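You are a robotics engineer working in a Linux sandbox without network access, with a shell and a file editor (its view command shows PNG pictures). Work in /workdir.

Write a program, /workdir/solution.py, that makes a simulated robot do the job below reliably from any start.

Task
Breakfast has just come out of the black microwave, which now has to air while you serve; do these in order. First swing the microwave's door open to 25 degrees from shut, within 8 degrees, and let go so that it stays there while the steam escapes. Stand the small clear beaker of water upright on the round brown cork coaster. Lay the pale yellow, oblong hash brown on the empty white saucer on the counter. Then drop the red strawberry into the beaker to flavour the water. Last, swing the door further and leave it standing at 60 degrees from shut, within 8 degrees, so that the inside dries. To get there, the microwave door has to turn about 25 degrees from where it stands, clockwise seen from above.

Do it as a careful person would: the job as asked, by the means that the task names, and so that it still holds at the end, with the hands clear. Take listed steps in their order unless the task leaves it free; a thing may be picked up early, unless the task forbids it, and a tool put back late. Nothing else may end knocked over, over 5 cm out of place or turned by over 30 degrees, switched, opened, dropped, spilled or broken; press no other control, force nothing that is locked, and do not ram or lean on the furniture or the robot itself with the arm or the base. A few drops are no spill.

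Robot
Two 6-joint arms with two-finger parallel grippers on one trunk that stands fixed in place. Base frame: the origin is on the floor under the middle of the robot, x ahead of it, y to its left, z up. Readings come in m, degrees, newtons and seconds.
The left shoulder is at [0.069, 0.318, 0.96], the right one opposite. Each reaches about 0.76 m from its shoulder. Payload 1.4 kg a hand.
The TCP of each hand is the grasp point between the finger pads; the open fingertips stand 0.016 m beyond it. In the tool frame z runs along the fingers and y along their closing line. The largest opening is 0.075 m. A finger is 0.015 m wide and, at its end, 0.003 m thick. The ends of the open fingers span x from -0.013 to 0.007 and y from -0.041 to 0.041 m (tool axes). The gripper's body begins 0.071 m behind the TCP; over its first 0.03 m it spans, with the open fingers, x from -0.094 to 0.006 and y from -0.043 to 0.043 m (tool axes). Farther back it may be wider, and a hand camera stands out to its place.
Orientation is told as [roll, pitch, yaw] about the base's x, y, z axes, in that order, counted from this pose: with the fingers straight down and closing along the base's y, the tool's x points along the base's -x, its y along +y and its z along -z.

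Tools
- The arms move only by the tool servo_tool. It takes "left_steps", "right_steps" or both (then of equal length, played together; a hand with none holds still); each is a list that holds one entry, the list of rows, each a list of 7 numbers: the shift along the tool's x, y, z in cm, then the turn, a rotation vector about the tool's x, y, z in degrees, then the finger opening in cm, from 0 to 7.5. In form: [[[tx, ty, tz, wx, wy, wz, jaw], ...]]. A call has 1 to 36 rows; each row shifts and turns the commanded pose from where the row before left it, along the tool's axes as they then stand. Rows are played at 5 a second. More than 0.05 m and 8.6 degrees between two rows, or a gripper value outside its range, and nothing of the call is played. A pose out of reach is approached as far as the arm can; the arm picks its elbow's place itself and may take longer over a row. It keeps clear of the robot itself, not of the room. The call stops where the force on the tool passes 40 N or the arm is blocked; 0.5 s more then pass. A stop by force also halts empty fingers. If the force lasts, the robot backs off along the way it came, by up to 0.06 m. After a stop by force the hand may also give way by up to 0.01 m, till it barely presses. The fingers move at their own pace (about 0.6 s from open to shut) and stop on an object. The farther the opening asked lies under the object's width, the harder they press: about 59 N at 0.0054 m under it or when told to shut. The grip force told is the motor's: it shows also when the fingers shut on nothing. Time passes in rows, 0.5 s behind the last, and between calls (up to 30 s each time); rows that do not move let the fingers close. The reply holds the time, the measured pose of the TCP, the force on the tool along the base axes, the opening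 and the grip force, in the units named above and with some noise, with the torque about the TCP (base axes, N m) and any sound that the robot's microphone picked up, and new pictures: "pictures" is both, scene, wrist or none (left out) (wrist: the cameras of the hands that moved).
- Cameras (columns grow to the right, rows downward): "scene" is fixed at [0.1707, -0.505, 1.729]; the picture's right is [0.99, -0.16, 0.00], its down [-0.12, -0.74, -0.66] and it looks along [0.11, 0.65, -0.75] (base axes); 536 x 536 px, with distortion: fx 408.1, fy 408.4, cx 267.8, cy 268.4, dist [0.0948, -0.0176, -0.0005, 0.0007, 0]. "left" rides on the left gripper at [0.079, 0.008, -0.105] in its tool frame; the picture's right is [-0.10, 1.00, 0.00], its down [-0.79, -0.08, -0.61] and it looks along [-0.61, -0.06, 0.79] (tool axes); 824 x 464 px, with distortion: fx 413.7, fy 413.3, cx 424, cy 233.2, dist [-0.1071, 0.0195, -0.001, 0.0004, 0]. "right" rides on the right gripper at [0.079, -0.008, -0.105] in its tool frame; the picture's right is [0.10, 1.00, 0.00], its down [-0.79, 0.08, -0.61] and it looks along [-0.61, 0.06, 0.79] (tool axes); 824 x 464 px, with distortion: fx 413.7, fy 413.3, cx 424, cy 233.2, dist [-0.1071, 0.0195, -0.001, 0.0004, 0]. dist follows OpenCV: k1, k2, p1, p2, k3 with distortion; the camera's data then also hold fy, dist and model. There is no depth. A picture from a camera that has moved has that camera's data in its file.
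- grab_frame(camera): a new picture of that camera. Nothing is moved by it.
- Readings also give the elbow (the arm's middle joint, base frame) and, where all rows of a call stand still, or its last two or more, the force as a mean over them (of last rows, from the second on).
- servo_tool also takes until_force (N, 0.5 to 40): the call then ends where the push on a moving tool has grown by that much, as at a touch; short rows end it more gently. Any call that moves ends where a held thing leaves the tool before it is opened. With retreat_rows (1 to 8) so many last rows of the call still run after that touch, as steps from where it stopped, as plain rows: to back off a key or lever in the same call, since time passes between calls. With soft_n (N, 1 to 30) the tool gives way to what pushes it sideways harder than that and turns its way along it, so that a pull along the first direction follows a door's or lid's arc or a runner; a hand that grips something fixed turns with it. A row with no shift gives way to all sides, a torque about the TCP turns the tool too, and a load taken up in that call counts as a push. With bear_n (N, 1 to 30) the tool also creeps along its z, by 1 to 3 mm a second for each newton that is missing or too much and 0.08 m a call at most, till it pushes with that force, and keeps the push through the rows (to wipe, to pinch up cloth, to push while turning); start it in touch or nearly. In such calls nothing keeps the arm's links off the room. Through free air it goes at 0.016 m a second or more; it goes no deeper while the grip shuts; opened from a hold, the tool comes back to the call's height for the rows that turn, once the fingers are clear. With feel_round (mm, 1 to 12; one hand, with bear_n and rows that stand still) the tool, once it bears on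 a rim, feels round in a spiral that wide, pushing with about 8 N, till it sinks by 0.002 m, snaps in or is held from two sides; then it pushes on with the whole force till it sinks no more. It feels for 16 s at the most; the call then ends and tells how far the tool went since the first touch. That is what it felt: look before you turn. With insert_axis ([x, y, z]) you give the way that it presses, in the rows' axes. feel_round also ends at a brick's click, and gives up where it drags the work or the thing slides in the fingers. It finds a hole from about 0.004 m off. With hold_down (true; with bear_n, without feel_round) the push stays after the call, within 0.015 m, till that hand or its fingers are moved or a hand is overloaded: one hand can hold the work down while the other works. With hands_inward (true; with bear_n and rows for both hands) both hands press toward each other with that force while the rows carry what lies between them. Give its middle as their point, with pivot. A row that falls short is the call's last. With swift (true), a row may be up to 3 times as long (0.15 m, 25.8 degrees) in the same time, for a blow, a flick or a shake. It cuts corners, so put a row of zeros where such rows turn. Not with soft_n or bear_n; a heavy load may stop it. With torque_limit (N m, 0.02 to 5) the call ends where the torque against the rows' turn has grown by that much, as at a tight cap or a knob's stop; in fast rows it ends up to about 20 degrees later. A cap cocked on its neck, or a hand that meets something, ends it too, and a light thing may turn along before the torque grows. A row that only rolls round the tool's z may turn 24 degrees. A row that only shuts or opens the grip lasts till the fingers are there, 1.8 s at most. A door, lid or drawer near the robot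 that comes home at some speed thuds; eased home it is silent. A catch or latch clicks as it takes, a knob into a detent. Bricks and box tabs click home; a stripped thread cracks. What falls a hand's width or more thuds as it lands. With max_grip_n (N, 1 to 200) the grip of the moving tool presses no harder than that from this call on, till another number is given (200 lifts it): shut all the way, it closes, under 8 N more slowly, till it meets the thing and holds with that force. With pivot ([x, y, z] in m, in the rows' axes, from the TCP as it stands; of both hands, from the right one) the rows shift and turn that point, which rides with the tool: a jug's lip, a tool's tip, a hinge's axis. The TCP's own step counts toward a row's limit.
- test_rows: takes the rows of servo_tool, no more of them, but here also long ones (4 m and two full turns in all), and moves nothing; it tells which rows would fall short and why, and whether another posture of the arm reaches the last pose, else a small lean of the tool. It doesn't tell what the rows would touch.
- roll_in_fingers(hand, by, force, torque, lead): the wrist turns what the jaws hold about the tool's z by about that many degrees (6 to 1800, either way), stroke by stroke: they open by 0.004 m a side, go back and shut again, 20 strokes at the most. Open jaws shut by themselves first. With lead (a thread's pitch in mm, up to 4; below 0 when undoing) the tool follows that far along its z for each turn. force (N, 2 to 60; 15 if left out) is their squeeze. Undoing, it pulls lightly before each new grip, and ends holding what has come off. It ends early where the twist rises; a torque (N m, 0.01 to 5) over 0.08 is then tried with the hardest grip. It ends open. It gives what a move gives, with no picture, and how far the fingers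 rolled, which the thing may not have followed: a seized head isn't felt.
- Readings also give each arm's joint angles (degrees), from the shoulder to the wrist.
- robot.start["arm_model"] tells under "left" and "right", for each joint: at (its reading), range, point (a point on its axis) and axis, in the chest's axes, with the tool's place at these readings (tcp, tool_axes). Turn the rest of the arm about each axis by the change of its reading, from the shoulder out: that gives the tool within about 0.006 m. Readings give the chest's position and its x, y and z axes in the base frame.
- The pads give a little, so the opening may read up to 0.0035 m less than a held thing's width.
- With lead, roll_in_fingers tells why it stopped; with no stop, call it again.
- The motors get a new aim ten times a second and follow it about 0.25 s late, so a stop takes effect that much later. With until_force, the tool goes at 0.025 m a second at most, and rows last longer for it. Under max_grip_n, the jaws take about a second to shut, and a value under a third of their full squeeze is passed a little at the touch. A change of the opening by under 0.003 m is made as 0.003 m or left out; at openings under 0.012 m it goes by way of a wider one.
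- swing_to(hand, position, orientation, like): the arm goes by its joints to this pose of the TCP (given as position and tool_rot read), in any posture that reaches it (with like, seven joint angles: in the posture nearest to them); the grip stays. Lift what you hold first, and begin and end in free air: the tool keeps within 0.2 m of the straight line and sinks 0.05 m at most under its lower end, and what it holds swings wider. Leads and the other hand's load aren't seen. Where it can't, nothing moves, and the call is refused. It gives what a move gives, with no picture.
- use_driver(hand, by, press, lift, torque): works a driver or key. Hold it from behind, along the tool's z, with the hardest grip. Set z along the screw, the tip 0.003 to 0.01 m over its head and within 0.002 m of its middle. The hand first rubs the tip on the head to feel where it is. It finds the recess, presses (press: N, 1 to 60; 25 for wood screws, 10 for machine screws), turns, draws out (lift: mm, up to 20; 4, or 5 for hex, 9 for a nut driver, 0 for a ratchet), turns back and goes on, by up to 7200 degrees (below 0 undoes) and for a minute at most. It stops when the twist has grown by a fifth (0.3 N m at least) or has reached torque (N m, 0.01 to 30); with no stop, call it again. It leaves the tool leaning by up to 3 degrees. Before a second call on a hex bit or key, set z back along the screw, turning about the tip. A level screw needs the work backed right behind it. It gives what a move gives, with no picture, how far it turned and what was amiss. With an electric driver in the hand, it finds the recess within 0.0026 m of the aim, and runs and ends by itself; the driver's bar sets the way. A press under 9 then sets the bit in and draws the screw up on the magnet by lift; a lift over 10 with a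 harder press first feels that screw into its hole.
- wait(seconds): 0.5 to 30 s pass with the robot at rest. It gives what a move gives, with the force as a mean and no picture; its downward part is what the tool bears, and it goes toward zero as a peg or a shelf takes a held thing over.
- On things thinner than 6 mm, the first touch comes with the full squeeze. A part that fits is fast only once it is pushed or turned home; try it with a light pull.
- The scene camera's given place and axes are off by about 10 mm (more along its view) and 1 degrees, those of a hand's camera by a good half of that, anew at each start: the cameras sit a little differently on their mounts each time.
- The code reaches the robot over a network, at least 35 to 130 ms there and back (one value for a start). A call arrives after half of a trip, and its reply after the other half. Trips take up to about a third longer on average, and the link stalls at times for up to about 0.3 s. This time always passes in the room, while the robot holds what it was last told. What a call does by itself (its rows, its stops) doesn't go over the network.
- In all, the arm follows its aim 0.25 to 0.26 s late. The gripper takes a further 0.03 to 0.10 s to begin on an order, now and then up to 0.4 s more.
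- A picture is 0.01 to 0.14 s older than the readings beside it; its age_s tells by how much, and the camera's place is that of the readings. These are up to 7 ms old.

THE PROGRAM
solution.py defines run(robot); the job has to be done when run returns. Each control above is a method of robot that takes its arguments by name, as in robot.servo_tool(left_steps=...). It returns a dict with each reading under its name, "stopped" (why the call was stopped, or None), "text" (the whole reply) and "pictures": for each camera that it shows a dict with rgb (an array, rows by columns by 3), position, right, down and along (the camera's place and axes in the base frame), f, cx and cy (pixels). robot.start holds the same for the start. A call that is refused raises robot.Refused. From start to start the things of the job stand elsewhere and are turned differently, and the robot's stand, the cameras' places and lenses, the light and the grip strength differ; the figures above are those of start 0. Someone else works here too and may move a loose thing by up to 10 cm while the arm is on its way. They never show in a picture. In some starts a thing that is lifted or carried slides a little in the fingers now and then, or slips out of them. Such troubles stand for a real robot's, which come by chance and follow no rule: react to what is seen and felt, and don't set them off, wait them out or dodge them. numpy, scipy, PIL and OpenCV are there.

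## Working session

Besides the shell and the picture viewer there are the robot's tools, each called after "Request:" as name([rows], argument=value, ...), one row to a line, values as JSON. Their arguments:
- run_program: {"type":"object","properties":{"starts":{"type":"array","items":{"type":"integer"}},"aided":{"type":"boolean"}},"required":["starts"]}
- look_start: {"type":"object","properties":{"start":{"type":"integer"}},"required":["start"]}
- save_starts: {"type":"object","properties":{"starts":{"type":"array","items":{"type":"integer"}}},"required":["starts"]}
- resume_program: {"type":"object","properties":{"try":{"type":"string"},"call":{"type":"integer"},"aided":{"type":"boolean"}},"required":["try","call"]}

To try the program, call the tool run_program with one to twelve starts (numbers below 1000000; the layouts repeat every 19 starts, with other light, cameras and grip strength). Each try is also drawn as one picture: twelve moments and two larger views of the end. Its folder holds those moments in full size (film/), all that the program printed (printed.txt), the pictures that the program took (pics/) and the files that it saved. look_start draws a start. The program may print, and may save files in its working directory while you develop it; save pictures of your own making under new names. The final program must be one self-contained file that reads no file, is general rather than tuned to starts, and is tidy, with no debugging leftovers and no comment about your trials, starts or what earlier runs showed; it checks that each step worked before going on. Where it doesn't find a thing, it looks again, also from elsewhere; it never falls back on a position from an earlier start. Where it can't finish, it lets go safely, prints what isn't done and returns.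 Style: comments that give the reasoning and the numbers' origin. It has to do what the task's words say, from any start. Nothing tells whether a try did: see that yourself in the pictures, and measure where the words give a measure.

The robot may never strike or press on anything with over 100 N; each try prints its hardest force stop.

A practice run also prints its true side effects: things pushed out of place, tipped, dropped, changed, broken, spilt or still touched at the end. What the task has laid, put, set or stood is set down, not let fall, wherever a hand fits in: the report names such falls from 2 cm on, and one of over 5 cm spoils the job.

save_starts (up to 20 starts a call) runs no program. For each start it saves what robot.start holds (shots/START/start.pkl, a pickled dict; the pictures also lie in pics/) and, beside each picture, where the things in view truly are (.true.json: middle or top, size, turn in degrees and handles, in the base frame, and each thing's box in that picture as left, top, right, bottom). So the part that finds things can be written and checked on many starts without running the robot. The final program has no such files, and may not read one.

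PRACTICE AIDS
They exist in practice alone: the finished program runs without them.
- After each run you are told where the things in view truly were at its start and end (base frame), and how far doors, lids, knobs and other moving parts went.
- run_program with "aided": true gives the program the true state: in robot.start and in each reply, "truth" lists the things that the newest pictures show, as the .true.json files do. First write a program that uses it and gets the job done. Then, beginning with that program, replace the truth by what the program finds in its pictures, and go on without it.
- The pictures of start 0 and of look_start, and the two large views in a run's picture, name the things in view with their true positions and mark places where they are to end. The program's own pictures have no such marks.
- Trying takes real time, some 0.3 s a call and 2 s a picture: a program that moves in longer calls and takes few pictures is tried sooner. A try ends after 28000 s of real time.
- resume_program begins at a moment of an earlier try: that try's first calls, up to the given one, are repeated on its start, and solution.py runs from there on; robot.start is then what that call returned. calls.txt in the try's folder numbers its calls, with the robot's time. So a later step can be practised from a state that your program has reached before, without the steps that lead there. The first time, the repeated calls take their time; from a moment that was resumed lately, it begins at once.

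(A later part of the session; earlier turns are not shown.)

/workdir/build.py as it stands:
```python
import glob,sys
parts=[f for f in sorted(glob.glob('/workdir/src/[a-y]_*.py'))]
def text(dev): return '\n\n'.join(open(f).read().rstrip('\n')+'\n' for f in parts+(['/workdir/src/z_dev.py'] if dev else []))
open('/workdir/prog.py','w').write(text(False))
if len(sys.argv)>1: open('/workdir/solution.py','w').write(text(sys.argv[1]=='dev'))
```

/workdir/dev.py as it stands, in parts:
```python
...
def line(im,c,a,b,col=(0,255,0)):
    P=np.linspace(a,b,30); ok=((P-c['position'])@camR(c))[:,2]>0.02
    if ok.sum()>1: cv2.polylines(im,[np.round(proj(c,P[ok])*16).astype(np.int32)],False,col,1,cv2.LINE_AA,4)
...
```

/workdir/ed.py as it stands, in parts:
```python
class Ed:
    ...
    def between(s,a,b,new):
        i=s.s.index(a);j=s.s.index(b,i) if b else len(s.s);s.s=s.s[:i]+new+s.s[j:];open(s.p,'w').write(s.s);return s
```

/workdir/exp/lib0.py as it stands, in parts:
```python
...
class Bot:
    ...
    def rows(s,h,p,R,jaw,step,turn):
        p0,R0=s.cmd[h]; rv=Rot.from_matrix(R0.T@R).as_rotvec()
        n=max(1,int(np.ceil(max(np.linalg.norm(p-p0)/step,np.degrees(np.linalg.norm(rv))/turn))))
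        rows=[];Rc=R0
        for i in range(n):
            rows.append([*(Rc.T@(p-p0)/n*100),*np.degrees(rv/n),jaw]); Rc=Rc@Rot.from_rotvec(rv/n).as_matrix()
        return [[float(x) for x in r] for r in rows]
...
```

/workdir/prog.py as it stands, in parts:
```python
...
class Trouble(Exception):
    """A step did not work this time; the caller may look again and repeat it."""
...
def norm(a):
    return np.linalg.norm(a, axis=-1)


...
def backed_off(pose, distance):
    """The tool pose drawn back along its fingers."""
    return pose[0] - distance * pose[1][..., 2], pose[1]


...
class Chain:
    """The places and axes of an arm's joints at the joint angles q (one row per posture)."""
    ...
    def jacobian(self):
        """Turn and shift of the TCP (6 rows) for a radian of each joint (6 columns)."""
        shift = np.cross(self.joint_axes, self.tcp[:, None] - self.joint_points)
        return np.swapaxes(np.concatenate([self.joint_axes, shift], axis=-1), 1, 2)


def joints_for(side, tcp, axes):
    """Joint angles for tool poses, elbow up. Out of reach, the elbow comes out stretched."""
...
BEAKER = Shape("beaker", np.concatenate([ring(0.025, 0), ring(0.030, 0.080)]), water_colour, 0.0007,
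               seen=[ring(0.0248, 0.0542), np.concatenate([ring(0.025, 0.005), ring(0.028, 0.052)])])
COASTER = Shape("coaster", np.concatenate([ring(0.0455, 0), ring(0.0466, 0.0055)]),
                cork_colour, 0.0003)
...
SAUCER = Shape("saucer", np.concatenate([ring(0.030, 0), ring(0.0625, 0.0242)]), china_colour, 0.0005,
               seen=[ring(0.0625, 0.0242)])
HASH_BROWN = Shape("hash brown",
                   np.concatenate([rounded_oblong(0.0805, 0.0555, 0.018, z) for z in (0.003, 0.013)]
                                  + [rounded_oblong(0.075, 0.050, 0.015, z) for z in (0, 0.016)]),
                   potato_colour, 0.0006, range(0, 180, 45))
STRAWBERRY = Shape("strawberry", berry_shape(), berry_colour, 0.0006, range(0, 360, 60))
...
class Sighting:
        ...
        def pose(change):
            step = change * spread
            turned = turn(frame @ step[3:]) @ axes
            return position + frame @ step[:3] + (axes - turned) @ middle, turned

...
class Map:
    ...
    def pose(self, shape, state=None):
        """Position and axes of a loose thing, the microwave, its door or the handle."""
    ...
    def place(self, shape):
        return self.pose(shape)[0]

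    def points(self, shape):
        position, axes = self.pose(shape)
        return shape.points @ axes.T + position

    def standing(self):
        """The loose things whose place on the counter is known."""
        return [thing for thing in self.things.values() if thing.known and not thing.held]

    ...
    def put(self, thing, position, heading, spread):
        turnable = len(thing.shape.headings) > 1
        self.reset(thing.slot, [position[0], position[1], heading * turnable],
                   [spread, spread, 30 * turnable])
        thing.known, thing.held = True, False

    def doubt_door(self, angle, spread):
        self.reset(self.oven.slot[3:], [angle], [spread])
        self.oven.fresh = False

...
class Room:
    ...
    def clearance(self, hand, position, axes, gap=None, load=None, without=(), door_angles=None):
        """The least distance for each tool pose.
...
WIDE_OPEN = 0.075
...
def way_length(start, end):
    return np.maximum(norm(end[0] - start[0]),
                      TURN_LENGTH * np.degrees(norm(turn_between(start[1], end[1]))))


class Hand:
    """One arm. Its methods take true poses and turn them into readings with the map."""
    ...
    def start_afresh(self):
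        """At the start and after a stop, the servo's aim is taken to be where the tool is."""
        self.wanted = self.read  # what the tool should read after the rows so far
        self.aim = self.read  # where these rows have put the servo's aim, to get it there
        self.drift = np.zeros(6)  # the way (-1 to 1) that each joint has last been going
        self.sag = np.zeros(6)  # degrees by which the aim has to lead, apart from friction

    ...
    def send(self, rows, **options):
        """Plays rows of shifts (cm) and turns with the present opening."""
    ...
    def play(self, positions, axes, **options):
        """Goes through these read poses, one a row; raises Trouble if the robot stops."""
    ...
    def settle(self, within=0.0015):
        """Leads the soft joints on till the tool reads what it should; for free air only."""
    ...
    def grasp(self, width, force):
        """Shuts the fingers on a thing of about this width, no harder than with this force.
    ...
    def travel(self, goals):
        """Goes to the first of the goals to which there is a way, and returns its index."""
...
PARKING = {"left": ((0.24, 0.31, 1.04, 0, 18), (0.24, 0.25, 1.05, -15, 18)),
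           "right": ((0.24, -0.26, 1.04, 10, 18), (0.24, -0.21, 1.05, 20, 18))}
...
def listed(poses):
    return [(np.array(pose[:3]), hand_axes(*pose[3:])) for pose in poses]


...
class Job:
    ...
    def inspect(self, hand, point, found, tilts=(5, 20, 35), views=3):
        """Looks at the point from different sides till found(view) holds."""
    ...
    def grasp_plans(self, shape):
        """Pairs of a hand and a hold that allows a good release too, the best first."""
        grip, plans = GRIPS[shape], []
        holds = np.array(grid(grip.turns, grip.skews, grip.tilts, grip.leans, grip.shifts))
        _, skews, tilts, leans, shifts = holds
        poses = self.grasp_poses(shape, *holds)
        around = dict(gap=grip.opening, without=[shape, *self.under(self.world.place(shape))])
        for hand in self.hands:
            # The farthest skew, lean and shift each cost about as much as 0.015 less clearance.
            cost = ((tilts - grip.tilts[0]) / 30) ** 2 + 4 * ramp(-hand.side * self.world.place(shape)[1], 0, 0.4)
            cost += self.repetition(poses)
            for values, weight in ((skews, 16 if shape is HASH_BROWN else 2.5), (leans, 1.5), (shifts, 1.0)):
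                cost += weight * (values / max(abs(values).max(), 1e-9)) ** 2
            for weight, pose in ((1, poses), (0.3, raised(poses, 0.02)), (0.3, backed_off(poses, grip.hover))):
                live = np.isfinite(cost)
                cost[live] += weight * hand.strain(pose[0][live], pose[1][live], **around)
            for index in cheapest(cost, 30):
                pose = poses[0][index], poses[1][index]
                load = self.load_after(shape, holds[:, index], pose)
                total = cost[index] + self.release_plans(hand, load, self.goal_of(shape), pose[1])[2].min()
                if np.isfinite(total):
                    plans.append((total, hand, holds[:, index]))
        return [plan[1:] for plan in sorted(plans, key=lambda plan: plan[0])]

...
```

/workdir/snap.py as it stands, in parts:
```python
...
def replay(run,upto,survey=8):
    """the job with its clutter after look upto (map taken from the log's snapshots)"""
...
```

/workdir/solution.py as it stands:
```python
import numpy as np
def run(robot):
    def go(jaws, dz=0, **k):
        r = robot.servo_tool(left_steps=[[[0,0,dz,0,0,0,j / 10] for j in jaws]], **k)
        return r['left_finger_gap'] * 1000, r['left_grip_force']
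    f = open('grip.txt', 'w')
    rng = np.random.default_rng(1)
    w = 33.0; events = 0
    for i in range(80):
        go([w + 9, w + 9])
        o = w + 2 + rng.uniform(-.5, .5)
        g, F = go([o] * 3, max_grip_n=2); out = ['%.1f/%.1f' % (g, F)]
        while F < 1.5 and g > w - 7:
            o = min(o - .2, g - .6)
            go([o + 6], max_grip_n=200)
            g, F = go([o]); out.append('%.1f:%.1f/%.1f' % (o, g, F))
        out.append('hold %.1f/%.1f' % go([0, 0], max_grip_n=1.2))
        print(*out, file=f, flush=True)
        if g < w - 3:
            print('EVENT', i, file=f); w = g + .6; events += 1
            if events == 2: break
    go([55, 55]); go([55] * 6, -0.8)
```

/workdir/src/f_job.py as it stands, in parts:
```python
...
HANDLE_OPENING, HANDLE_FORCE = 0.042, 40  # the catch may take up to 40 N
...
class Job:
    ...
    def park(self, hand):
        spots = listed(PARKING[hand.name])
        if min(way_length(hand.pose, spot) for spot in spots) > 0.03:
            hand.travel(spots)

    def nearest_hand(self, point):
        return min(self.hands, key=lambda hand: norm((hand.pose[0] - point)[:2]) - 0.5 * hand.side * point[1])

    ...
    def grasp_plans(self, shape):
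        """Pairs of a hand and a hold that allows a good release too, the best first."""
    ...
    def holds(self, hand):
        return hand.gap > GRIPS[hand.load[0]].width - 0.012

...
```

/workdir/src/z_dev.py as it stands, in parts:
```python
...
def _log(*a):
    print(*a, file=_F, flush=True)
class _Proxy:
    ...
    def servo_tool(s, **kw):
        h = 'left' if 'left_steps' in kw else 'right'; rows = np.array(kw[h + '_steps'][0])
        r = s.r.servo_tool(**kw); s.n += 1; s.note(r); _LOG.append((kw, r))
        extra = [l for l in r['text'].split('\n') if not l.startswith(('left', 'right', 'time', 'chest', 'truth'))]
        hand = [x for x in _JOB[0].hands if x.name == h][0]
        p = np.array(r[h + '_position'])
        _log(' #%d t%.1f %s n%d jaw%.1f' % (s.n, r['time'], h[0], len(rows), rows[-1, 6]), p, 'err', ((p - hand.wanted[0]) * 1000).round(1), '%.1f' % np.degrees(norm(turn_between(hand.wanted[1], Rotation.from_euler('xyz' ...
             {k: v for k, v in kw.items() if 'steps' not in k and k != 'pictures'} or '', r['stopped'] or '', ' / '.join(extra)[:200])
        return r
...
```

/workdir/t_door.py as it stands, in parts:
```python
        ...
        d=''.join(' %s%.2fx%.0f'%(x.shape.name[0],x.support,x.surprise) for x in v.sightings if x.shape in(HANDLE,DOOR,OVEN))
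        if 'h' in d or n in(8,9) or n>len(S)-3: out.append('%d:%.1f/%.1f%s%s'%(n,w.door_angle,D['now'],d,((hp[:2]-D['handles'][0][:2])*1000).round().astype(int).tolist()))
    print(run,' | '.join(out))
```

```bash
cd /workdir && cat > tmp_a.py <<'E'
from ed import Ed
e=Ed('a_geom.py')
e('''    return np.minimum(q - JOINT_LOW, JOINT_HIGH - q).min(axis=-1)
''','''    return np.minimum(q - JOINT_LOW, JOINT_HIGH - q).min(axis=-1)


def within_limits(side, q):
    """The postures brought inside the joint limits; the arm makes up the TCP's place."""
    tcp = Chain(side, q).tcp
    for _ in range(3):
        q = np.clip(q, JOINT_LOW, JOINT_HIGH)
        chain = Chain(side, q)
        inverse = np.linalg.pinv(chain.jacobian()[:, 3:, :3], rcond=0.05)
        q[:, :3] += np.degrees(dot(inverse, (tcp - chain.tcp)[:, None]))
    return np.clip(q, JOINT_LOW, JOINT_HIGH)
''')
e('''# The given ranges, cut short of the stretched elbow and wrist, where the arm gets unsteady.
''','''# The given ranges less 1.5 degrees or more, and well short of the stretched elbow and wrist.
''')
e=Ed('e_hand.py')
e('''        self.gap = float(np.clip(reply[self.name + "_finger_gap"], 0, WIDE_OPEN))
''','''        self.gap = float(np.clip(reply[self.name + "_finger_gap"], 0, WIDE_OPEN))
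        self.grip_force = reply[self.name + "_grip_force"]
''')
e('''        if reply["stopped"]:
            self.start_afresh()
        return reply
''','''        # A row that falls short ends the call like a stop, but only the text says so.
        stopped = reply["stopped"] or "out of reach" in reply["text"] and "it fell short"
        if stopped:
            self.start_afresh()
            if np.any(np.array(rows)[:, :6]):
                raise Trouble(f"the {self.name} arm was stopped: {stopped}")
        return reply
''')
e('''        """Plays rows of shifts (cm) and turns with the present opening."""''','''        """Plays rows of shifts (cm) and turns; raises Trouble if a move is stopped."""''')
e.between('''    def play(self, positions''','''        chain, rows = Chain''','''    def play(self, positions, axes, **options):
        """Goes through these read poses, one a row, with the aim ahead by what the joints lag."""
        before = joints_for(self.side, self.wanted[0][None], self.wanted[1][None])
        joints = within_limits(self.side, joints_for(self.side, positions, axes))
        end = Chain(self.side, joints[-1])
        self.wanted = end.tcp[0], end.axes[0]
        for row, change in enumerate(np.diff(joints, axis=0, prepend=before)):
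            self.drift = np.clip(self.drift + change / JOINT_DRAG, -1, 1)
            joints[row] += JOINT_DRAG * self.drift + self.sag
        joints = np.clip(joints, JOINT_LOW - 1, JOINT_HIGH + 1)
''')
e('''            stopped = self.send(rows[first:first + 36], **options)["stopped"]
            if stopped:
                raise Trouble(f"the {self.name} arm was stopped: {stopped}")
''','''            self.send(rows[first:first + 36], **options)
''')
e.between('''    def settle(self''','''    def photograph''','''    def settle(self, within=0.0015):
        """Leads the soft joints on till the tool reads what it should.

        In free air a move ends within 0.008 of its goal, and within 0.004 after this. A hand
        that is farther off lies on something, too lightly to show through the friction.
        """
        for allowed in (0.012, 0.009, 0.009, 0.009, 0.006):
            off = norm(self.read[0] - self.wanted[0])
            if off > allowed:
                self.sag = np.zeros(6)
                raise Blocked(f"something holds the {self.name} hand back")
            if allowed < 0.009 or off < within and way_length(self.read, self.wanted) < 1.5 * within:
                return
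            wanted, read = joints_for(self.side, *map(np.array, zip(self.wanted, self.read)))
            missing = wanted - read
            self.drift = np.clip(self.drift + 1.5 * missing / JOINT_DRAG, -1, 1)
            self.sag += 0.6 * missing
            self.sag /= max(abs(self.sag).max() / 1.5, 1)  # no load here bends a joint further
            self.play(self.wanted[0][None], self.wanted[1][None])

    def set_jaw(self, opening, **options):
        """Opens or shuts the fingers, and waits till they are at rest."""
        self.jaw = opening
        for _ in range(4):
            before = self.gap
            self.send(np.zeros((2, 6)), **options)
            if abs(self.gap - before) < 0.0006 or abs(self.gap - opening) < 0.0015:
                return

    def grasp_firmly(self, force):
        """Shuts the fingers with this force; two seconds of rows let them get there."""
        self.jaw = 0
        self.send(np.zeros((10, 6)), max_grip_n=force)

    def grasp_gently(self, width, force):
        """Shuts the fingers on soft food of about this width.

        Told to shut with a small force, they may run on for some millimetres after the touch,
        and at about 3 N a millimetre that makes a dent. So they are sent to ever smaller
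        openings, 0.6 mm at a time, each by way of a wider one since they make no step under
        3 mm. Once they press, a limit below that force keeps them where they are.
        """
        self.set_jaw(width + 0.009)
        opening = self.jaw = width + 0.003
        self.send(np.zeros((3, 6)), max_grip_n=force)
        while self.grip_force < force and opening > width - 0.011:
            opening = min(opening - 0.0002, self.gap - 0.0006)
            for self.jaw in (opening + 0.006, opening):
                self.send(np.zeros((1, 6)), max_grip_n=NO_GRIP_LIMIT)
        self.jaw = 0
        self.send(np.zeros((2, 6)), max_grip_n=max(0.7 * force, 1))

''')
e('''WIDE_OPEN = 0.075
''','''WIDE_OPEN = 0.075
NO_GRIP_LIMIT = 200
''')
e=Ed('a_geom.py')
e('''    """A step did not work this time; the caller may look again and repeat it."""
''','''    """A step did not work this time; the caller may look again and repeat it."""


class Blocked(Trouble):
    """The hand has met something that the map doesn't show."""
''')
E
python tmp_a.py; grep -n "set_jaw\|\.grasp(" src/f_job.py src/e_hand.py; cat ed.py; grep -n "def go" -A3 runs/01[1-8]*/solution.py 2>/dev/null | head -3; ls runs/018*; head -c 900 runs/018*/grip.txt
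```

```text
src/f_job.py:104:            hand.set_jaw(WIDE_OPEN)
src/f_job.py:226:        hand.set_jaw(WIDE_OPEN)
src/f_job.py:236:        hand.set_jaw(HANDLE_OPENING)
src/f_job.py:243:            hand.set_jaw(0, max_grip_n=HANDLE_FORCE)
src/f_job.py:257:            hand.set_jaw(HANDLE_RELEASE if hand.jaw == 0 else hand.jaw)
src/f_job.py:259:            hand.set_jaw(WIDE_OPEN)
src/f_job.py:360:        hand.set_jaw(grip.opening)
src/f_job.py:375:            hand.grasp(grip.width, grip.force)
src/f_job.py:379:            hand.set_jaw(grip.opening)
src/f_job.py:382:            hand.set_jaw(WIDE_OPEN)
src/f_job.py:433:        hand.set_jaw(grip.release)
src/f_job.py:436:        hand.set_jaw(WIDE_OPEN)
src/f_job.py:439:            hand.set_jaw(0.015)
src/f_job.py:441:            hand.set_jaw(WIDE_OPEN)
src/f_job.py:505:        hand.set_jaw(0)  # shuts on nothing if the load is gone
src/f_job.py:511:            hand.set_jaw(WIDE_OPEN)
src/f_job.py:583:                        hand.set_jaw(WIDE_OPEN)
src/e_hand.py:136:    def set_jaw(self, opening, **options):
src/e_hand.py:158:        self.set_jaw(width + 0.009)
class Ed:
    def __init__(s,f): s.p='/workdir/src/'+f;s.s=open(s.p).read()
    def __call__(s,a,b):
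        assert s.s.count(a)==1,(s.s.count(a),a)
        s.s=s.s.replace(a,b);open(s.p,'w').write(s.s);return s
    def between(s,a,b,new):
        i=s.s.index(a);j=s.s.index(b,i) if b else len(s.s);s.s=s.s[:i]+new+s.s[j:];open(s.p,'w').write(s.s);return s
runs/011_start14/solution.py:3:    def go(jaw, n, dz=0, **k):
runs/011_start14/solution.py-4-        r = robot.servo_tool(right_steps=[[[0,0,dz,0,0,0,jaw]]*n], **k)
runs/011_start14/solution.py-5-        return r
calls.txt
film
film.png
grip.txt
printed.txt
solution.py
33.4/0.6 32.8:32.7/2.3 hold 32.7/1.2
34.6/0.2 34.0:33.8/0.1 33.2:31.5/3.5 hold 31.5/4.4
34.6/0.2 34.0:33.4/0.2 32.8:32.7/2.0 hold 32.7/1.4
35.7/0.1 35.1:35.0/0.1 34.4:35.0/0.0 34.2:33.8/0.2 33.2:33.1/0.7 32.5:32.3/2.6 hold 32.3/1.8
35.3/0.0 34.6:34.6/0.1 34.0:34.6/0.1 33.8:33.4/0.6 32.8:32.7/1.8 hold 32.7/1.3
35.0/0.1 34.4:35.0/0.1 34.2:33.8/0.3 33.2:33.1/1.2 32.5:32.3/2.1 hold 32.3/1.4
35.3/0.1 34.7:34.6/0.1 34.0:34.6/0.0 33.8:33.4/0.6 32.8:32.7/2.0 hold 32.7/1.6
35.0/0.0 34.4:35.0/0.1 34.2:33.8/0.2 33.2:33.1/0.9 32.5:32.3/2.2 hold 32.3/2.7
35.3/0.1 34.7:34.6/0.1 34.0:34.6/0.1 33.8:33.4/0.9 32.8:32.7/1.7 hold 32.7/1.1
35.0/0.1 34.3:35.0/0.1 34.1:33.8/0.2 33.2:33.1/0.9 32.5:32.3/1.7 hold 32.3/1.8
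35.3/0.2 34.7:34.6/0.0 34.0:34.6/0.1 33.8:33.4/0.3 32.8:32.7/1.2 32.1:32.3/2.2 hold 32.3/2.9
35.3/0.0 34.7:35.3/0.1 34.5:34.2/0.0 33.6:33.4/0.6 32.8:32.7/1.5 hold 32.7/2.1
34.6/0.0 34.0:33.8/0.1
```

```bash
cd /workdir && cat > tmp_a.py <<'E'
from ed import Ed
e=Ed('e_hand.py')
e.between('''        for allowed in (0.012''','''            wanted, read = joints_for''','''        for _ in range(4):
            off = norm(self.read[0] - self.wanted[0])
            if off > 0.012 or max(off, way_length(self.read, self.wanted) / 1.5) < within:
                break
''')
e('''            self.play(self.wanted[0][None], self.wanted[1][None])
''','''            self.play(self.wanted[0][None], self.wanted[1][None])
        if norm(self.read[0] - self.wanted[0]) > 0.006:
            self.sag = np.zeros(6)
            raise Blocked(f"something holds the {self.name} hand back")
''')
e('''            for self.jaw in (opening + 0.006, opening):
                self.send(np.zeros((1, 6)), max_grip_n=NO_GRIP_LIMIT)
''','''            for jaw in (opening + 0.006, opening):
                self.jaw = jaw
                self.send(np.zeros((1, 6)), max_grip_n=NO_GRIP_LIMIT)
''')
e=Ed('f_job.py')
e('''        self.park(hand.other)
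        hand.set_jaw(WIDE_OPEN)
''','''        self.park(hand.other)
        hand.set_jaw(WIDE_OPEN, max_grip_n=HANDLE_FORCE)
''')
e('''            hand.set_jaw(0, max_grip_n=HANDLE_FORCE)
''','''            hand.set_jaw(0)
''')
e('''        hand.set_jaw(grip.opening)
        planned''','''        hand.set_jaw(grip.opening, max_grip_n=NO_GRIP_LIMIT)
        planned''')
e('''            hand.grasp(grip.width, grip.force)
''','''            if shape is BEAKER:
                hand.grasp_firmly(grip.force)
            else:
                hand.grasp_gently(grip.width, grip.force)
''')
e('''        except Trouble:
            hand.set_jaw(grip.opening)
''','''        except Trouble as trouble:
            if isinstance(trouble, Blocked):  # holds like this one are the last to be tried again
                self.tried += [grasp] * 4
            hand.set_jaw(grip.opening)
''')
e('hand.set_jaw(0.015)','hand.set_jaw(0.015, max_grip_n=NO_GRIP_LIMIT)')
e('release=0.063, force=3.0','release=0.063, force=2.2')
e('width=0.032, opening=0.055, release=0.041, force=3.0','width=0.033, opening=0.055, release=0.041, force=1.5')
e('ATTEMPTS = 6','ATTEMPTS = 8')
e=Ed('e_hand.py')
e('''                raise Trouble(f"the {self.name} arm was stopped: {stopped}")''','''                raise Blocked(f"the {self.name} arm was stopped: {stopped}")''')
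e('''raises Trouble if a move is stopped''','''raises Blocked if a move is stopped''')
e=Ed('d_room.py')
e('''        self.heights = np.full(self.SIZE[:2], self.SIZE[2])  # in steps
        self.field = None
''','''        self.empty = np.zeros(self.SIZE, bool)  # seen to be empty
        self.solid = ~self.empty  # taken to be filled
        self.field = None
''')
e('''        cells = np.argwhere(np.arange(self.SIZE[2]) < self.heights[..., None])
''','''        cells = np.argwhere(self.solid)
''')
e('''            low = np.flatnonzero((cells[:, 2] == 0) & (norm((points - corners.mean(axis=0))[:, :2]) < 0.08))
''','''            low = np.flatnonzero((points[:, 2] < corners[:, 2].max() + self.STEP)
                                 & (norm((points - corners.mean(axis=0))[:, :2]) < 0.08))
''')
e('''        # Things stand on the counter, so a column ends at its lowest empty cell.
        np.minimum.at(self.heights, tuple(cells[empty, :2].T), cells[empty, 2])
        self.field = None
''','''        self.empty[tuple(cells[empty].T)] = True
        # Things stand on the counter, so a column ends at its lowest empty cell; none is thinner
        # than 3 cells. A cup or funnel overhangs its foot, by up to half its height or 9 cells.
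        heights = ndimage.grey_opening(np.cumprod(~self.empty, axis=2).sum(axis=2), 3)
        for level in range(self.SIZE[2]):
            aside = ndimage.distance_transform_edt(heights <= level) if heights.max() > level else np.inf
            self.solid[..., level] &= ~self.empty[..., level] & (aside <= min(level / 2, 9))
        self.field = None
''')
e('''            heights = ndimage.grey_opening(self.heights, 3)  # no thing is thinner than 3 steps
            solid = np.arange(self.SIZE[2]) < heights[..., None]
''','''            solid = ndimage.grey_opening(self.solid, (3, 3, 1))
''')
E
python tmp_a.py; python build.py; cat > tmp_a.py <<'E'
import glob,re,numpy as np
mx={}
for f in sorted(glob.glob('runs/009*/log.txt')+glob.glob('runs/010*/log.txt')):
    if 'start16' in f or '010_start6' in f: continue
    ph='';prev=None
    for l in open(f):
        if l.startswith('>>'): ph=l.split()[1]
        elif l.startswith(' #') :
            e=np.linalg.norm(np.array(re.search(r'err \[(.*?)\]',l).group(1).split(),float))
            mx.setdefault(ph,[]).append((round(e,1),f[5:16],l.split()[0],l.split()[3]))
for k,v in mx.items(): print(k,len(v),sorted(v)[::-1][:5])
E
python tmp_a.py
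```

```text
 306 [(np.float64(4.1), '010_start14', '#5', 'n6'), (np.float64(3.6), '009_start13', '#19', 'n7'), (np.float64(3.4), '009_start13', '#20', 'n1'), (np.float64(3.3), '009_start8/', '#21', 'n11'), (np.float64(3.3), '009_start8/', '#2', 'n6')]
pull_door 391 [(np.float64(7.6), '010_start11', '#32', 'n23'), (np.float64(7.4), '010_start5/', '#35', 'n23'), (np.float64(7.3), '009_start12', '#30', 'n23'), (np.float64(7.2), '010_start11', '#122', 'n2'), (np.float64(6.7), '009_start8/', '#135', 'n2')]
pick_up 629 [(np.float64(7.5), '009_start6/', '#98', 'n2'), (np.float64(7.1), '009_start8/', '#77', 'n5'), (np.float64(7.1), '009_start6/', '#97', 'n3'), (np.float64(6.2), '009_start6/', '#96', 'n2'), (np.float64(6.2), '009_start6/', '#95', 'n1')]
set_down 216 [(np.float64(206.5), '010_start18', '#88', 'n36'), (np.float64(112.4), '009_start6/', '#145', 'n36'), (np.float64(101.5), '010_start5/', '#80', 'n36'), (np.float64(99.6), '010_start18', '#111', 'n36'), (np.float64(84.3), '009_start6/', '#82', 'n36')]
let_go 253 [(np.float64(8.8), '009_start12', '#56', 'n2'), (np.float64(8.3), '010_start14', '#113', 'n1'), (np.float64(7.4), '010_start14', '#60', 'n5'), (np.float64(7.3), '010_start14', '#61', 'n2'), (np.float64(6.7), '009_start12', '#55', 'n5')]
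confirm 40 [(np.float64(5.3), '010_start14', '#64', 'n1'), (np.float64(5.3), '009_start8/', '#66', 'n1'), (np.float64(5.2), '010_start11', '#58', 'n1'), (np.float64(5.2), '009_start6/', '#63', 'n1'), (np.float64(5.1), '009_start6/', '#154', 'n1')]
inspect 12 [(np.float64(3.6), '010_start11', '#126', 'n6'), (np.float64(3.4), '010_start11', '#127', 'n1'), (np.float64(2.8), '009_start13', '#73', 'n1'), (np.float64(2.8), '009_start13', '#72', 'n8'), (np.float64(2.8), '009_start13', '#70', 'n10')]
recover 4 [(np.float64(4.5), '010_start18', '#91', 'n6'), (np.float64(1.8), '010_start18', '#92', 'n2'), (np.float64(0.6), '010_start18', '#90', 'n2'), (np.float64(0.2), '010_start18', '#89', 'n2')]
```

```bash
cd /workdir && cat >> src/z_dev.py <<'E'
_st = Hand.settle
def _st2(self, *a):
    o = norm(self.read[0] - self.wanted[0])
    try: _st(self, *a)
    finally: _log('SETTLE %.1f %.1f' % (o * 1000, norm(self.read[0] - self.wanted[0]) * 1000), 'load' if self.load else '')
Hand.settle = _st2
E
sed -i "s/if not l.startswith(('left', 'right', 'time', 'chest', 'truth'))\]/if 'reach' in l or not l.startswith(('left', 'right', 'time', 'chest', 'truth'))]/" src/z_dev.py
python build.py; cat > tmp_a.py <<'E'
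from snap import *
import time
ims=[]
for run,n in (('010_start16',8),('010_start16',19),('010_start14',8),('010_start18',8)):
    t0=time.time();job,h,v,T=replay(run,n);c=job.room.clutter;print(time.time()-t0)
    solid=ndimage.grey_opening(c.solid,(3,3,1))
    top=np.where(solid.any(2),solid.shape[2]-np.argmax(solid[...,::-1],2),0)
    im=cv2.applyColorMap((top*255/40).clip(0,255).astype('uint8'),cv2.COLORMAP_TURBO);im[top==0]=255
    im=cv2.resize(im,None,fx=4,fy=4,interpolation=0)
    P=lambda x,y:(int((y-c.CORNER[1])/c.STEP*4),int((x-c.CORNER[0])/c.STEP*4))
    for t in job.world.standing():
        cv2.polylines(im,[cv2.convexHull(np.array([P(*p[:2]) for p in job.world.points(t.shape)]))],True,(0,0,0),1)
    for x in (.4,.5,.6,.7): cv2.line(im,P(x,-.4),P(x,-.38),(0,0,0),2)
    if '16' in run: cv2.circle(im,P(.566,.22),int(.055/c.STEP*4),(255,0,255),1)
    ims.append(im[::-1,::-1])
cv2.imwrite('v/a.png',np.vstack([np.hstack(ims[:2]),np.hstack(ims[2:])]))
E
python tmp_a.py
```

```text
5.487533330917358
8.735442638397217
4.905535936355591
4.111149549484253
```

View /workdir/v/a.png

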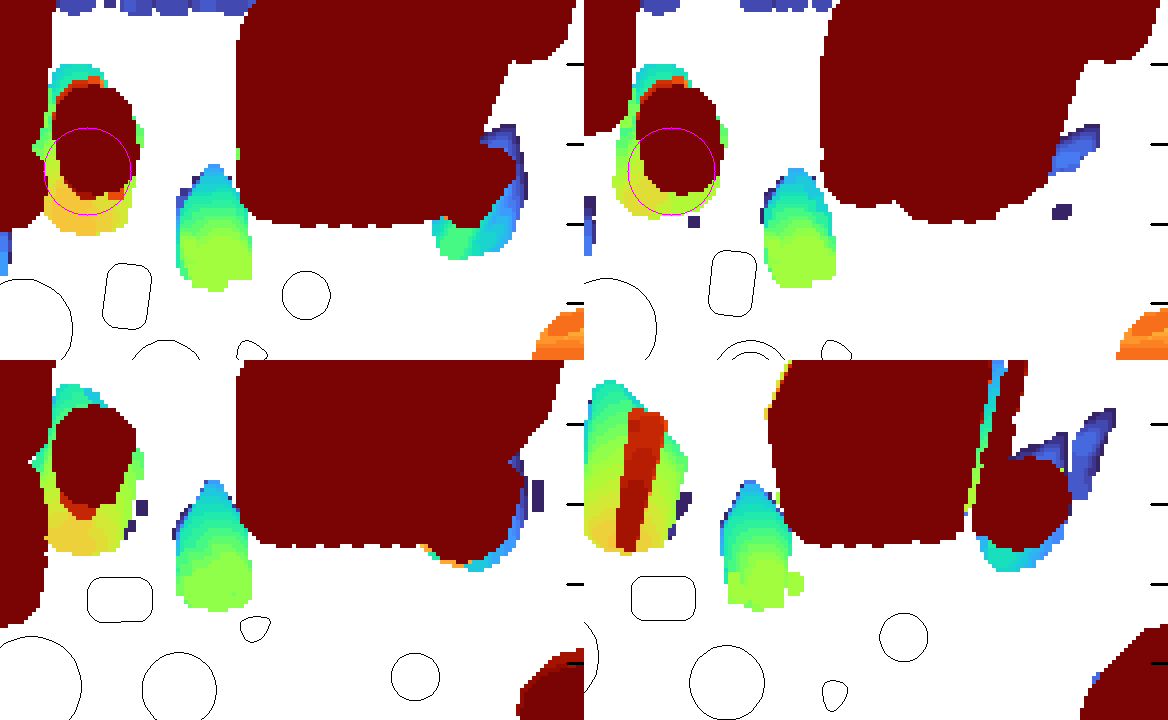

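```bash
cd /workdir && ls -d runs/00[5-9]* runs/010* | tr '\n' ' '; cat > t_plans.py <<'E'
from snap import *
import inspect,textwrap
src=textwrap.dedent(inspect.getsource(Job.grasp_plans)).replace('plan[1:] for plan','plan for plan')
exec(src,prog.__dict__);gp=prog.grasp_plans
for run in sys.argv[1:]:
    job,h,v,T=replay(run,8);w=job.world;c=job.room.clutter
    for hh in job.hands: hh.read=hh.wanted=listed(PARKING[hh.name])[0]
    w.doubt_door(25,.5);out=[]
    new=c.solid.copy();old=np.cumprod(new,axis=2).astype(bool)
    for shape in (BEAKER,HASH_BROWN,STRAWBERRY):
        if shape is HASH_BROWN: w.put(w.things[BEAKER],w.place(COASTER),0,.001);w.things[BEAKER].lift=.006
        if shape is STRAWBERRY: w.put(w.things[HASH_BROWN],w.place(SAUCER),0,.001);w.things[HASH_BROWN].lift=.013
        s=shape.name[:4]
        for sol in (old,new):
            c.solid=sol;c.field=None;p=gp(job,shape)
            s+=' %.1f%s%s'%(p[0][0],p[0][1].name[0],str(p[0][2][1:4].astype(int).tolist()).replace(' ','')) if p else ' NONE'
        out.append(s)
    print(run,' | '.join(out),flush=True)
E
python t_plans.py 010_start16 010_start14 010_start18 010_start5 010_start6 010_start11 010_start15 010_start17 009_start1/ 009_start12 009_start13 009_start4 009_start8 2>&1 | tail -14
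```

```text
runs/005_start0 runs/006_start0 runs/006_start2 runs/006_start7 runs/007_start0 runs/007_start3 runs/008_start13 runs/008_start3 runs/008_start6 runs/008_start9 runs/009_start1 runs/009_start11 runs/009_start12 runs/009_start13 runs/009_start4 runs/009_start5 runs/009_start6 runs/009_start8 runs/010_start11 runs/010_start14 runs/010_start15 runs/010_start16 runs/010_start17 runs/010_start18 runs/010_start5 runs/010_start6 010_start11 beak 0.4r[0,30,0] 0.4r[0,30,0] | hash 2.6l[0,30,0] 2.8l[0,30,0] | stra 1.4l[-12,30,0] 8.3l[-12,48,18]
010_start15 beak 0.4r[0,30,0] 0.5r[0,30,0] | hash 11.2l[0,-10,0] 16.8l[-8,38,6] | stra 0.9l[0,10,0] 0.9l[0,10,0]
010_start17 beak 0.4r[0,30,0] 0.4r[0,30,0] | hash 2.4l[0,10,-6] 15.8l[0,10,6] | stra 2.0l[24,10,0] 5.1l[24,40,18]
Traceback (most recent call last):
  File "/workdir/t_plans.py", line 6, in <module>
    job,h,v,T=replay(run,8);w=job.world;c=job.room.clutter
              ~~~~~~^^^^^^^
  File "/workdir/snap.py", line 35, in replay
    S=snaps(run)[2];views=[];job=None
      ~~~~~^^^^^
  File "/workdir/snap.py", line 11, in snaps
    _c.clear();_c[run]=pickle.load(open(sorted(glob.glob('runs/'+run+'*'))[0]+'/log.pkl','rb'))
                                   ~~~~^^^^^^^^^^^^^^^^^^^^^^^^^^^^^^^^^^^^^^^^^^^^^^^^^^^^^^^
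NotADirectoryError: [Errno 20] Not a directory: 'runs/009_start1/calls.txt/log.pkl'
```

```bash
cd /workdir && sed -i "s#sorted(glob.glob('runs/'+run+'\*'))\[0\]+'/log.pkl'#(sorted(glob.glob('runs/'+run)) or sorted(glob.glob('runs/'+run+'*')))[0]+'/log.pkl'#" snap.py && cat > tmp_a.py <<'E'
from ed import Ed
e=Ed('f_job.py')
e('''        """Pairs of a hand and a hold that allows a good release too, the best first."""''','''        """Cost, hand and hold of the grasps that allow a good release too, the best first."""''')
e('''        return [plan[1:] for plan in sorted(plans, key=lambda plan: plan[0])]
''','''        return sorted(plans, key=lambda plan: plan[0])

    def choose_holds(self, shape):
        """The hand that is to take the thing, and its best holds."""
        thing, place = self.world.things[shape], self.world.place(shape)
        for hand in self.hands:  # the plans count on the idle arm being out of the way
            if hand.pose[0][1] * hand.side < 0.2:
                self.park(hand)
        plans = self.grasp_plans(shape)

        def easy(view):
            plans[:] = self.grasp_plans(shape) if thing.known else []
            return not thing.known or plans and plans[0][0] < AWKWARD

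        # Pictures from above carve away what only seems to be in the way.
        if not plans or plans[0][0] > AWKWARD and not self.tried:
            self.inspect(self.nearest_hand(place), place, easy, tilts=(-15, 0))
        if not plans:
            raise Trouble(f"no hand can take the {shape.name} where it was")
        taker = plans[0][1]
        return taker, [hold for _, hand, hold in plans if hand is taker][:6]
''')
e.between('''        for hand in self.hands:  # the plans count on the idle arm being out of the way
            if hand.pose[0][1] * hand.side < 0.2:
                self.park(hand)
        plans = self.grasp_plans(shape)
        if not plans:  # more''','''        plan = plans[hand.travel([backed_off(self.grasp_poses''','''        hand, plans = self.choose_holds(shape)
        self.park(hand.other)
''')
e('''ATTEMPTS = 8
''','''AWKWARD = 4  # the cost of a hold that leaves about 0.01 of room, or is at its farthest skew and lean
ATTEMPTS = 8
''')
e('not hand.load and len(view.sightings) > 1:','not hand.load and view.sightings:')
E
python tmp_a.py; cat >> src/z_dev.py <<'E'
_gp = Job.grasp_plans
def _gp2(self, shape):
    p = _gp(self, shape); _log('PLAN', shape.name, *(('%.1f' % p[0][0], p[0][1].name, p[0][2]) if p else ('NONE',))); return p
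Job.grasp_plans = _gp2
E
python build.py dev; sed -i "s/^src=.*//; s/^exec(src.*/gp=Job.grasp_plans/" t_plans.py;  python t_plans.py 010_start16 010_start14 010_start18 010_start5 010_start6  009_start1 009_start12 009_start13 009_start4 009_start8 2>&1 | tail -14
```

```text
010_start16 beak 0.4r[0,30,0] 0.5r[0,40,0] | hash 4.4l[0,25,0] 4.4l[0,25,0] | stra 0.6l[0,0,0] 0.6l[0,0,0]
010_start14 beak 0.4r[0,30,0] 0.4r[0,30,0] | hash 2.9l[0,-5,0] 27.6l[-16,30,-6] | stra 1.5r[-12,30,0] 7.2l[36,40,18]
010_start18 beak 0.4r[0,30,0] 0.4r[0,30,0] | hash 5.2l[0,-10,0] 16.1l[8,-20,-6] | stra 0.5l[0,10,0] 0.5l[0,10,0]
010_start5 beak 0.4r[0,30,0] 0.4r[0,30,0] | hash 2.7l[0,25,0] 5.1l[0,20,0] | stra 2.9l[0,10,-18] 2.9l[0,10,-18]
010_start6 beak 0.4r[0,30,0] 0.4r[0,30,0] | hash 10.1l[0,-10,0] 25.1l[8,-20,0] | stra 1.8l[-12,30,0] 3.0r[-12,20,-18]
009_start1 beak 0.4r[0,30,0] 0.4r[0,30,0] | hash 1.4l[0,20,0] 22.6l[-8,46,0] | stra 2.9l[-12,20,18] NONE
009_start12 beak 0.4r[0,30,0] 0.4r[0,30,0] | hash 3.1l[0,10,-6] 29.8l[-16,25,-6] | stra 0.8r[0,10,0] 0.8r[0,10,0]
009_start13 beak 0.4r[0,30,0] 0.4r[0,30,0] | hash 7.5l[0,15,-6] 25.2l[-16,30,-6] | stra 0.7l[0,20,0] 0.7l[0,20,0]
009_start4 beak 0.4r[0,30,0] 4.0r[0,40,0] | hash 0.7l[0,5,0] 3.4l[0,5,-6] | stra 1.6r[0,20,-10] 8.4l[-24,-10,18]
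009_start8 beak 0.4r[0,30,0] 0.5r[0,40,0] | hash 0.9l[0,10,0] 9.1l[-8,25,-6] | stra 0.6l[0,10,0] 0.6l[0,10,0]
```

```bash
cd /workdir && grep -n "pick_up\|^LOOK\|JAW\|!!" runs/010_start16/log.txt | sed -n 16,40p | cut -c1-170; cat > tmp_a.py <<'E'
from snap import *
for n in (19,20,21):
    job,h,v,T=replay('010_start16',n);c=job.room.clutter;w=job.world
    p,R=h.pose
    new=c.solid.copy();old=np.cumprod(new,axis=2).astype(bool);o=[]
    for sol in (old,new):
        c.solid=sol;c.field=None;o.append(job.room.clearance(h,p[None],R[None],without=[HASH_BROWN])[0])
    print(n,p.round(3),w.place(HASH_BROWN).round(3),np.round(o,4))
E
python tmp_a.py
```

```text
63:LOOK 13 r lev 0.8509 door 22.0 hash v0.6 s1.00 f0.9 x0[0, -2]| stra v0.7 s0.93 f1.0 x0[-1, -2]| beak v1.0 s0.73 f0.4 x0[-1, -2]|  
65:JAW 0 right true [ 0.4094 -0.0542  0.9068] h12 t30 lean0 z-level 0.0560
72:LOOK 14 r lev 0.8507 door 22.0 hash v0.7 s1.00 f0.9 x4[1, -1]| stra v0.5 s1.00 f0.9 x2[0, -2]|  HELD beaker [28.4  1.1 47.2] rot [-0.  1.  0.] v0.8 s1.00 true [array([
75:LOOK 15 r lev 0.8507 door 22.0 coas v0.4 s1.00 f1.0 x2[0, -1]| sauc v1.0 s1.00 f1.1 x1[0, -2]| stra v1.0 s0.92 f0.9 x4[0, -1]|  HELD beaker [26.1  1.5 50. ] rot [-0.  
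81:JAW 0.075 right true [0.3066 0.12   0.9155] h12 t31 lean0 z-level 0.0648
87:LOOK 16 r lev 0.8509 door 22.0 coas v0.5 s1.00 f1.0 x1[0, -2]| sauc v0.9 s1.00 f1.4 x0[0, -2]| stra v1.0 s0.94 f0.9 x0[-1, 0]| beak v1.0 s0.80 f0.5 x0[4, -1]|  
88:>> pick_up hash brown
93:LOOK 17 l lev 0.8511 door 21.9 sauc v0.2 s1.00 f0.7 x0[-1, -2]| beak v0.5 s0.94 f-0.1 x1[4, -1]| hash v0.9 s0.88 f1.0 x0[1, -2]|  
97:!! pick_up the hash brown has been moved
98:>> pick_up hash brown
103:LOOK 18 l lev 0.8511 door 21.9 hash v1.0 s0.92 f0.9 x1[1, -2]| stra v0.6 s0.95 f0.9 x2[0, -1]|  
110:LOOK 19 l lev 0.8511 door 21.9 hash v1.0 s0.92 f0.9 x1[1, -1]| stra v0.3 s0.90 f0.9 x1[0, 0]|  
117:LOOK 20 l lev 0.8512 door 21.9 hash v1.0 s0.92 f0.9 x3[0, -1]|  
123:JAW 0 left true [0.4346 0.1484 0.8888] h-7 t10 lean-5 z-level 0.0376
125:JAW 0.068 left true [0.4176 0.151  0.8842] h-6 t8 lean-7 z-level 0.0330
129:!! pick_up the fingers did not close on the hash brown
130:>> pick_up hash brown
135:LOOK 21 l lev 0.8512 door 21.9 hash v0.8 s0.93 f0.9 x0[1, -1]|  
139:!! pick_up the hash brown has been moved
140:>> pick_up hash brown
145:LOOK 22 l lev 0.8515 door 21.8 sauc v0.3 s0.90 f0.5 x1[0, -1]| hash v1.0 s0.88 f1.0 x7[3, -2]| beak v0.8 s0.98 f-0.1 x3[4, -2]|  
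152:LOOK 23 l lev 0.8514 door 21.8 sauc v0.2 s0.92 f1.0 x0[0, -1]| hash v1.0 s0.95 f0.9 x1[3, -1]|  
159:LOOK 24 l lev 0.8515 door 21.8 hash v1.0 s0.91 f0.9 x1[3, -1]|  
165:JAW 0 left true [0.4002 0.1714 0.8749] h-5 t29 lean-7 z-level 0.0234
175:LOOK 25 l lev 0.8515 door 21.8   HELD hash brown [-4.3  1.7 30.4] rot [-7. -5. -1.] v0.8 s0.71 true [array([-4.,  0.,  0.])]
19 [0.425 0.149 0.895] [0.426 0.145 0.851] [ 0.0247 -0.0035]
20 [0.434 0.147 0.889] [0.425 0.145 0.851] [ 0.0219 -0.0071]
21 [0.403 0.153 0.895] [0.416 0.167 0.851] [0.0378 0.0053]
```

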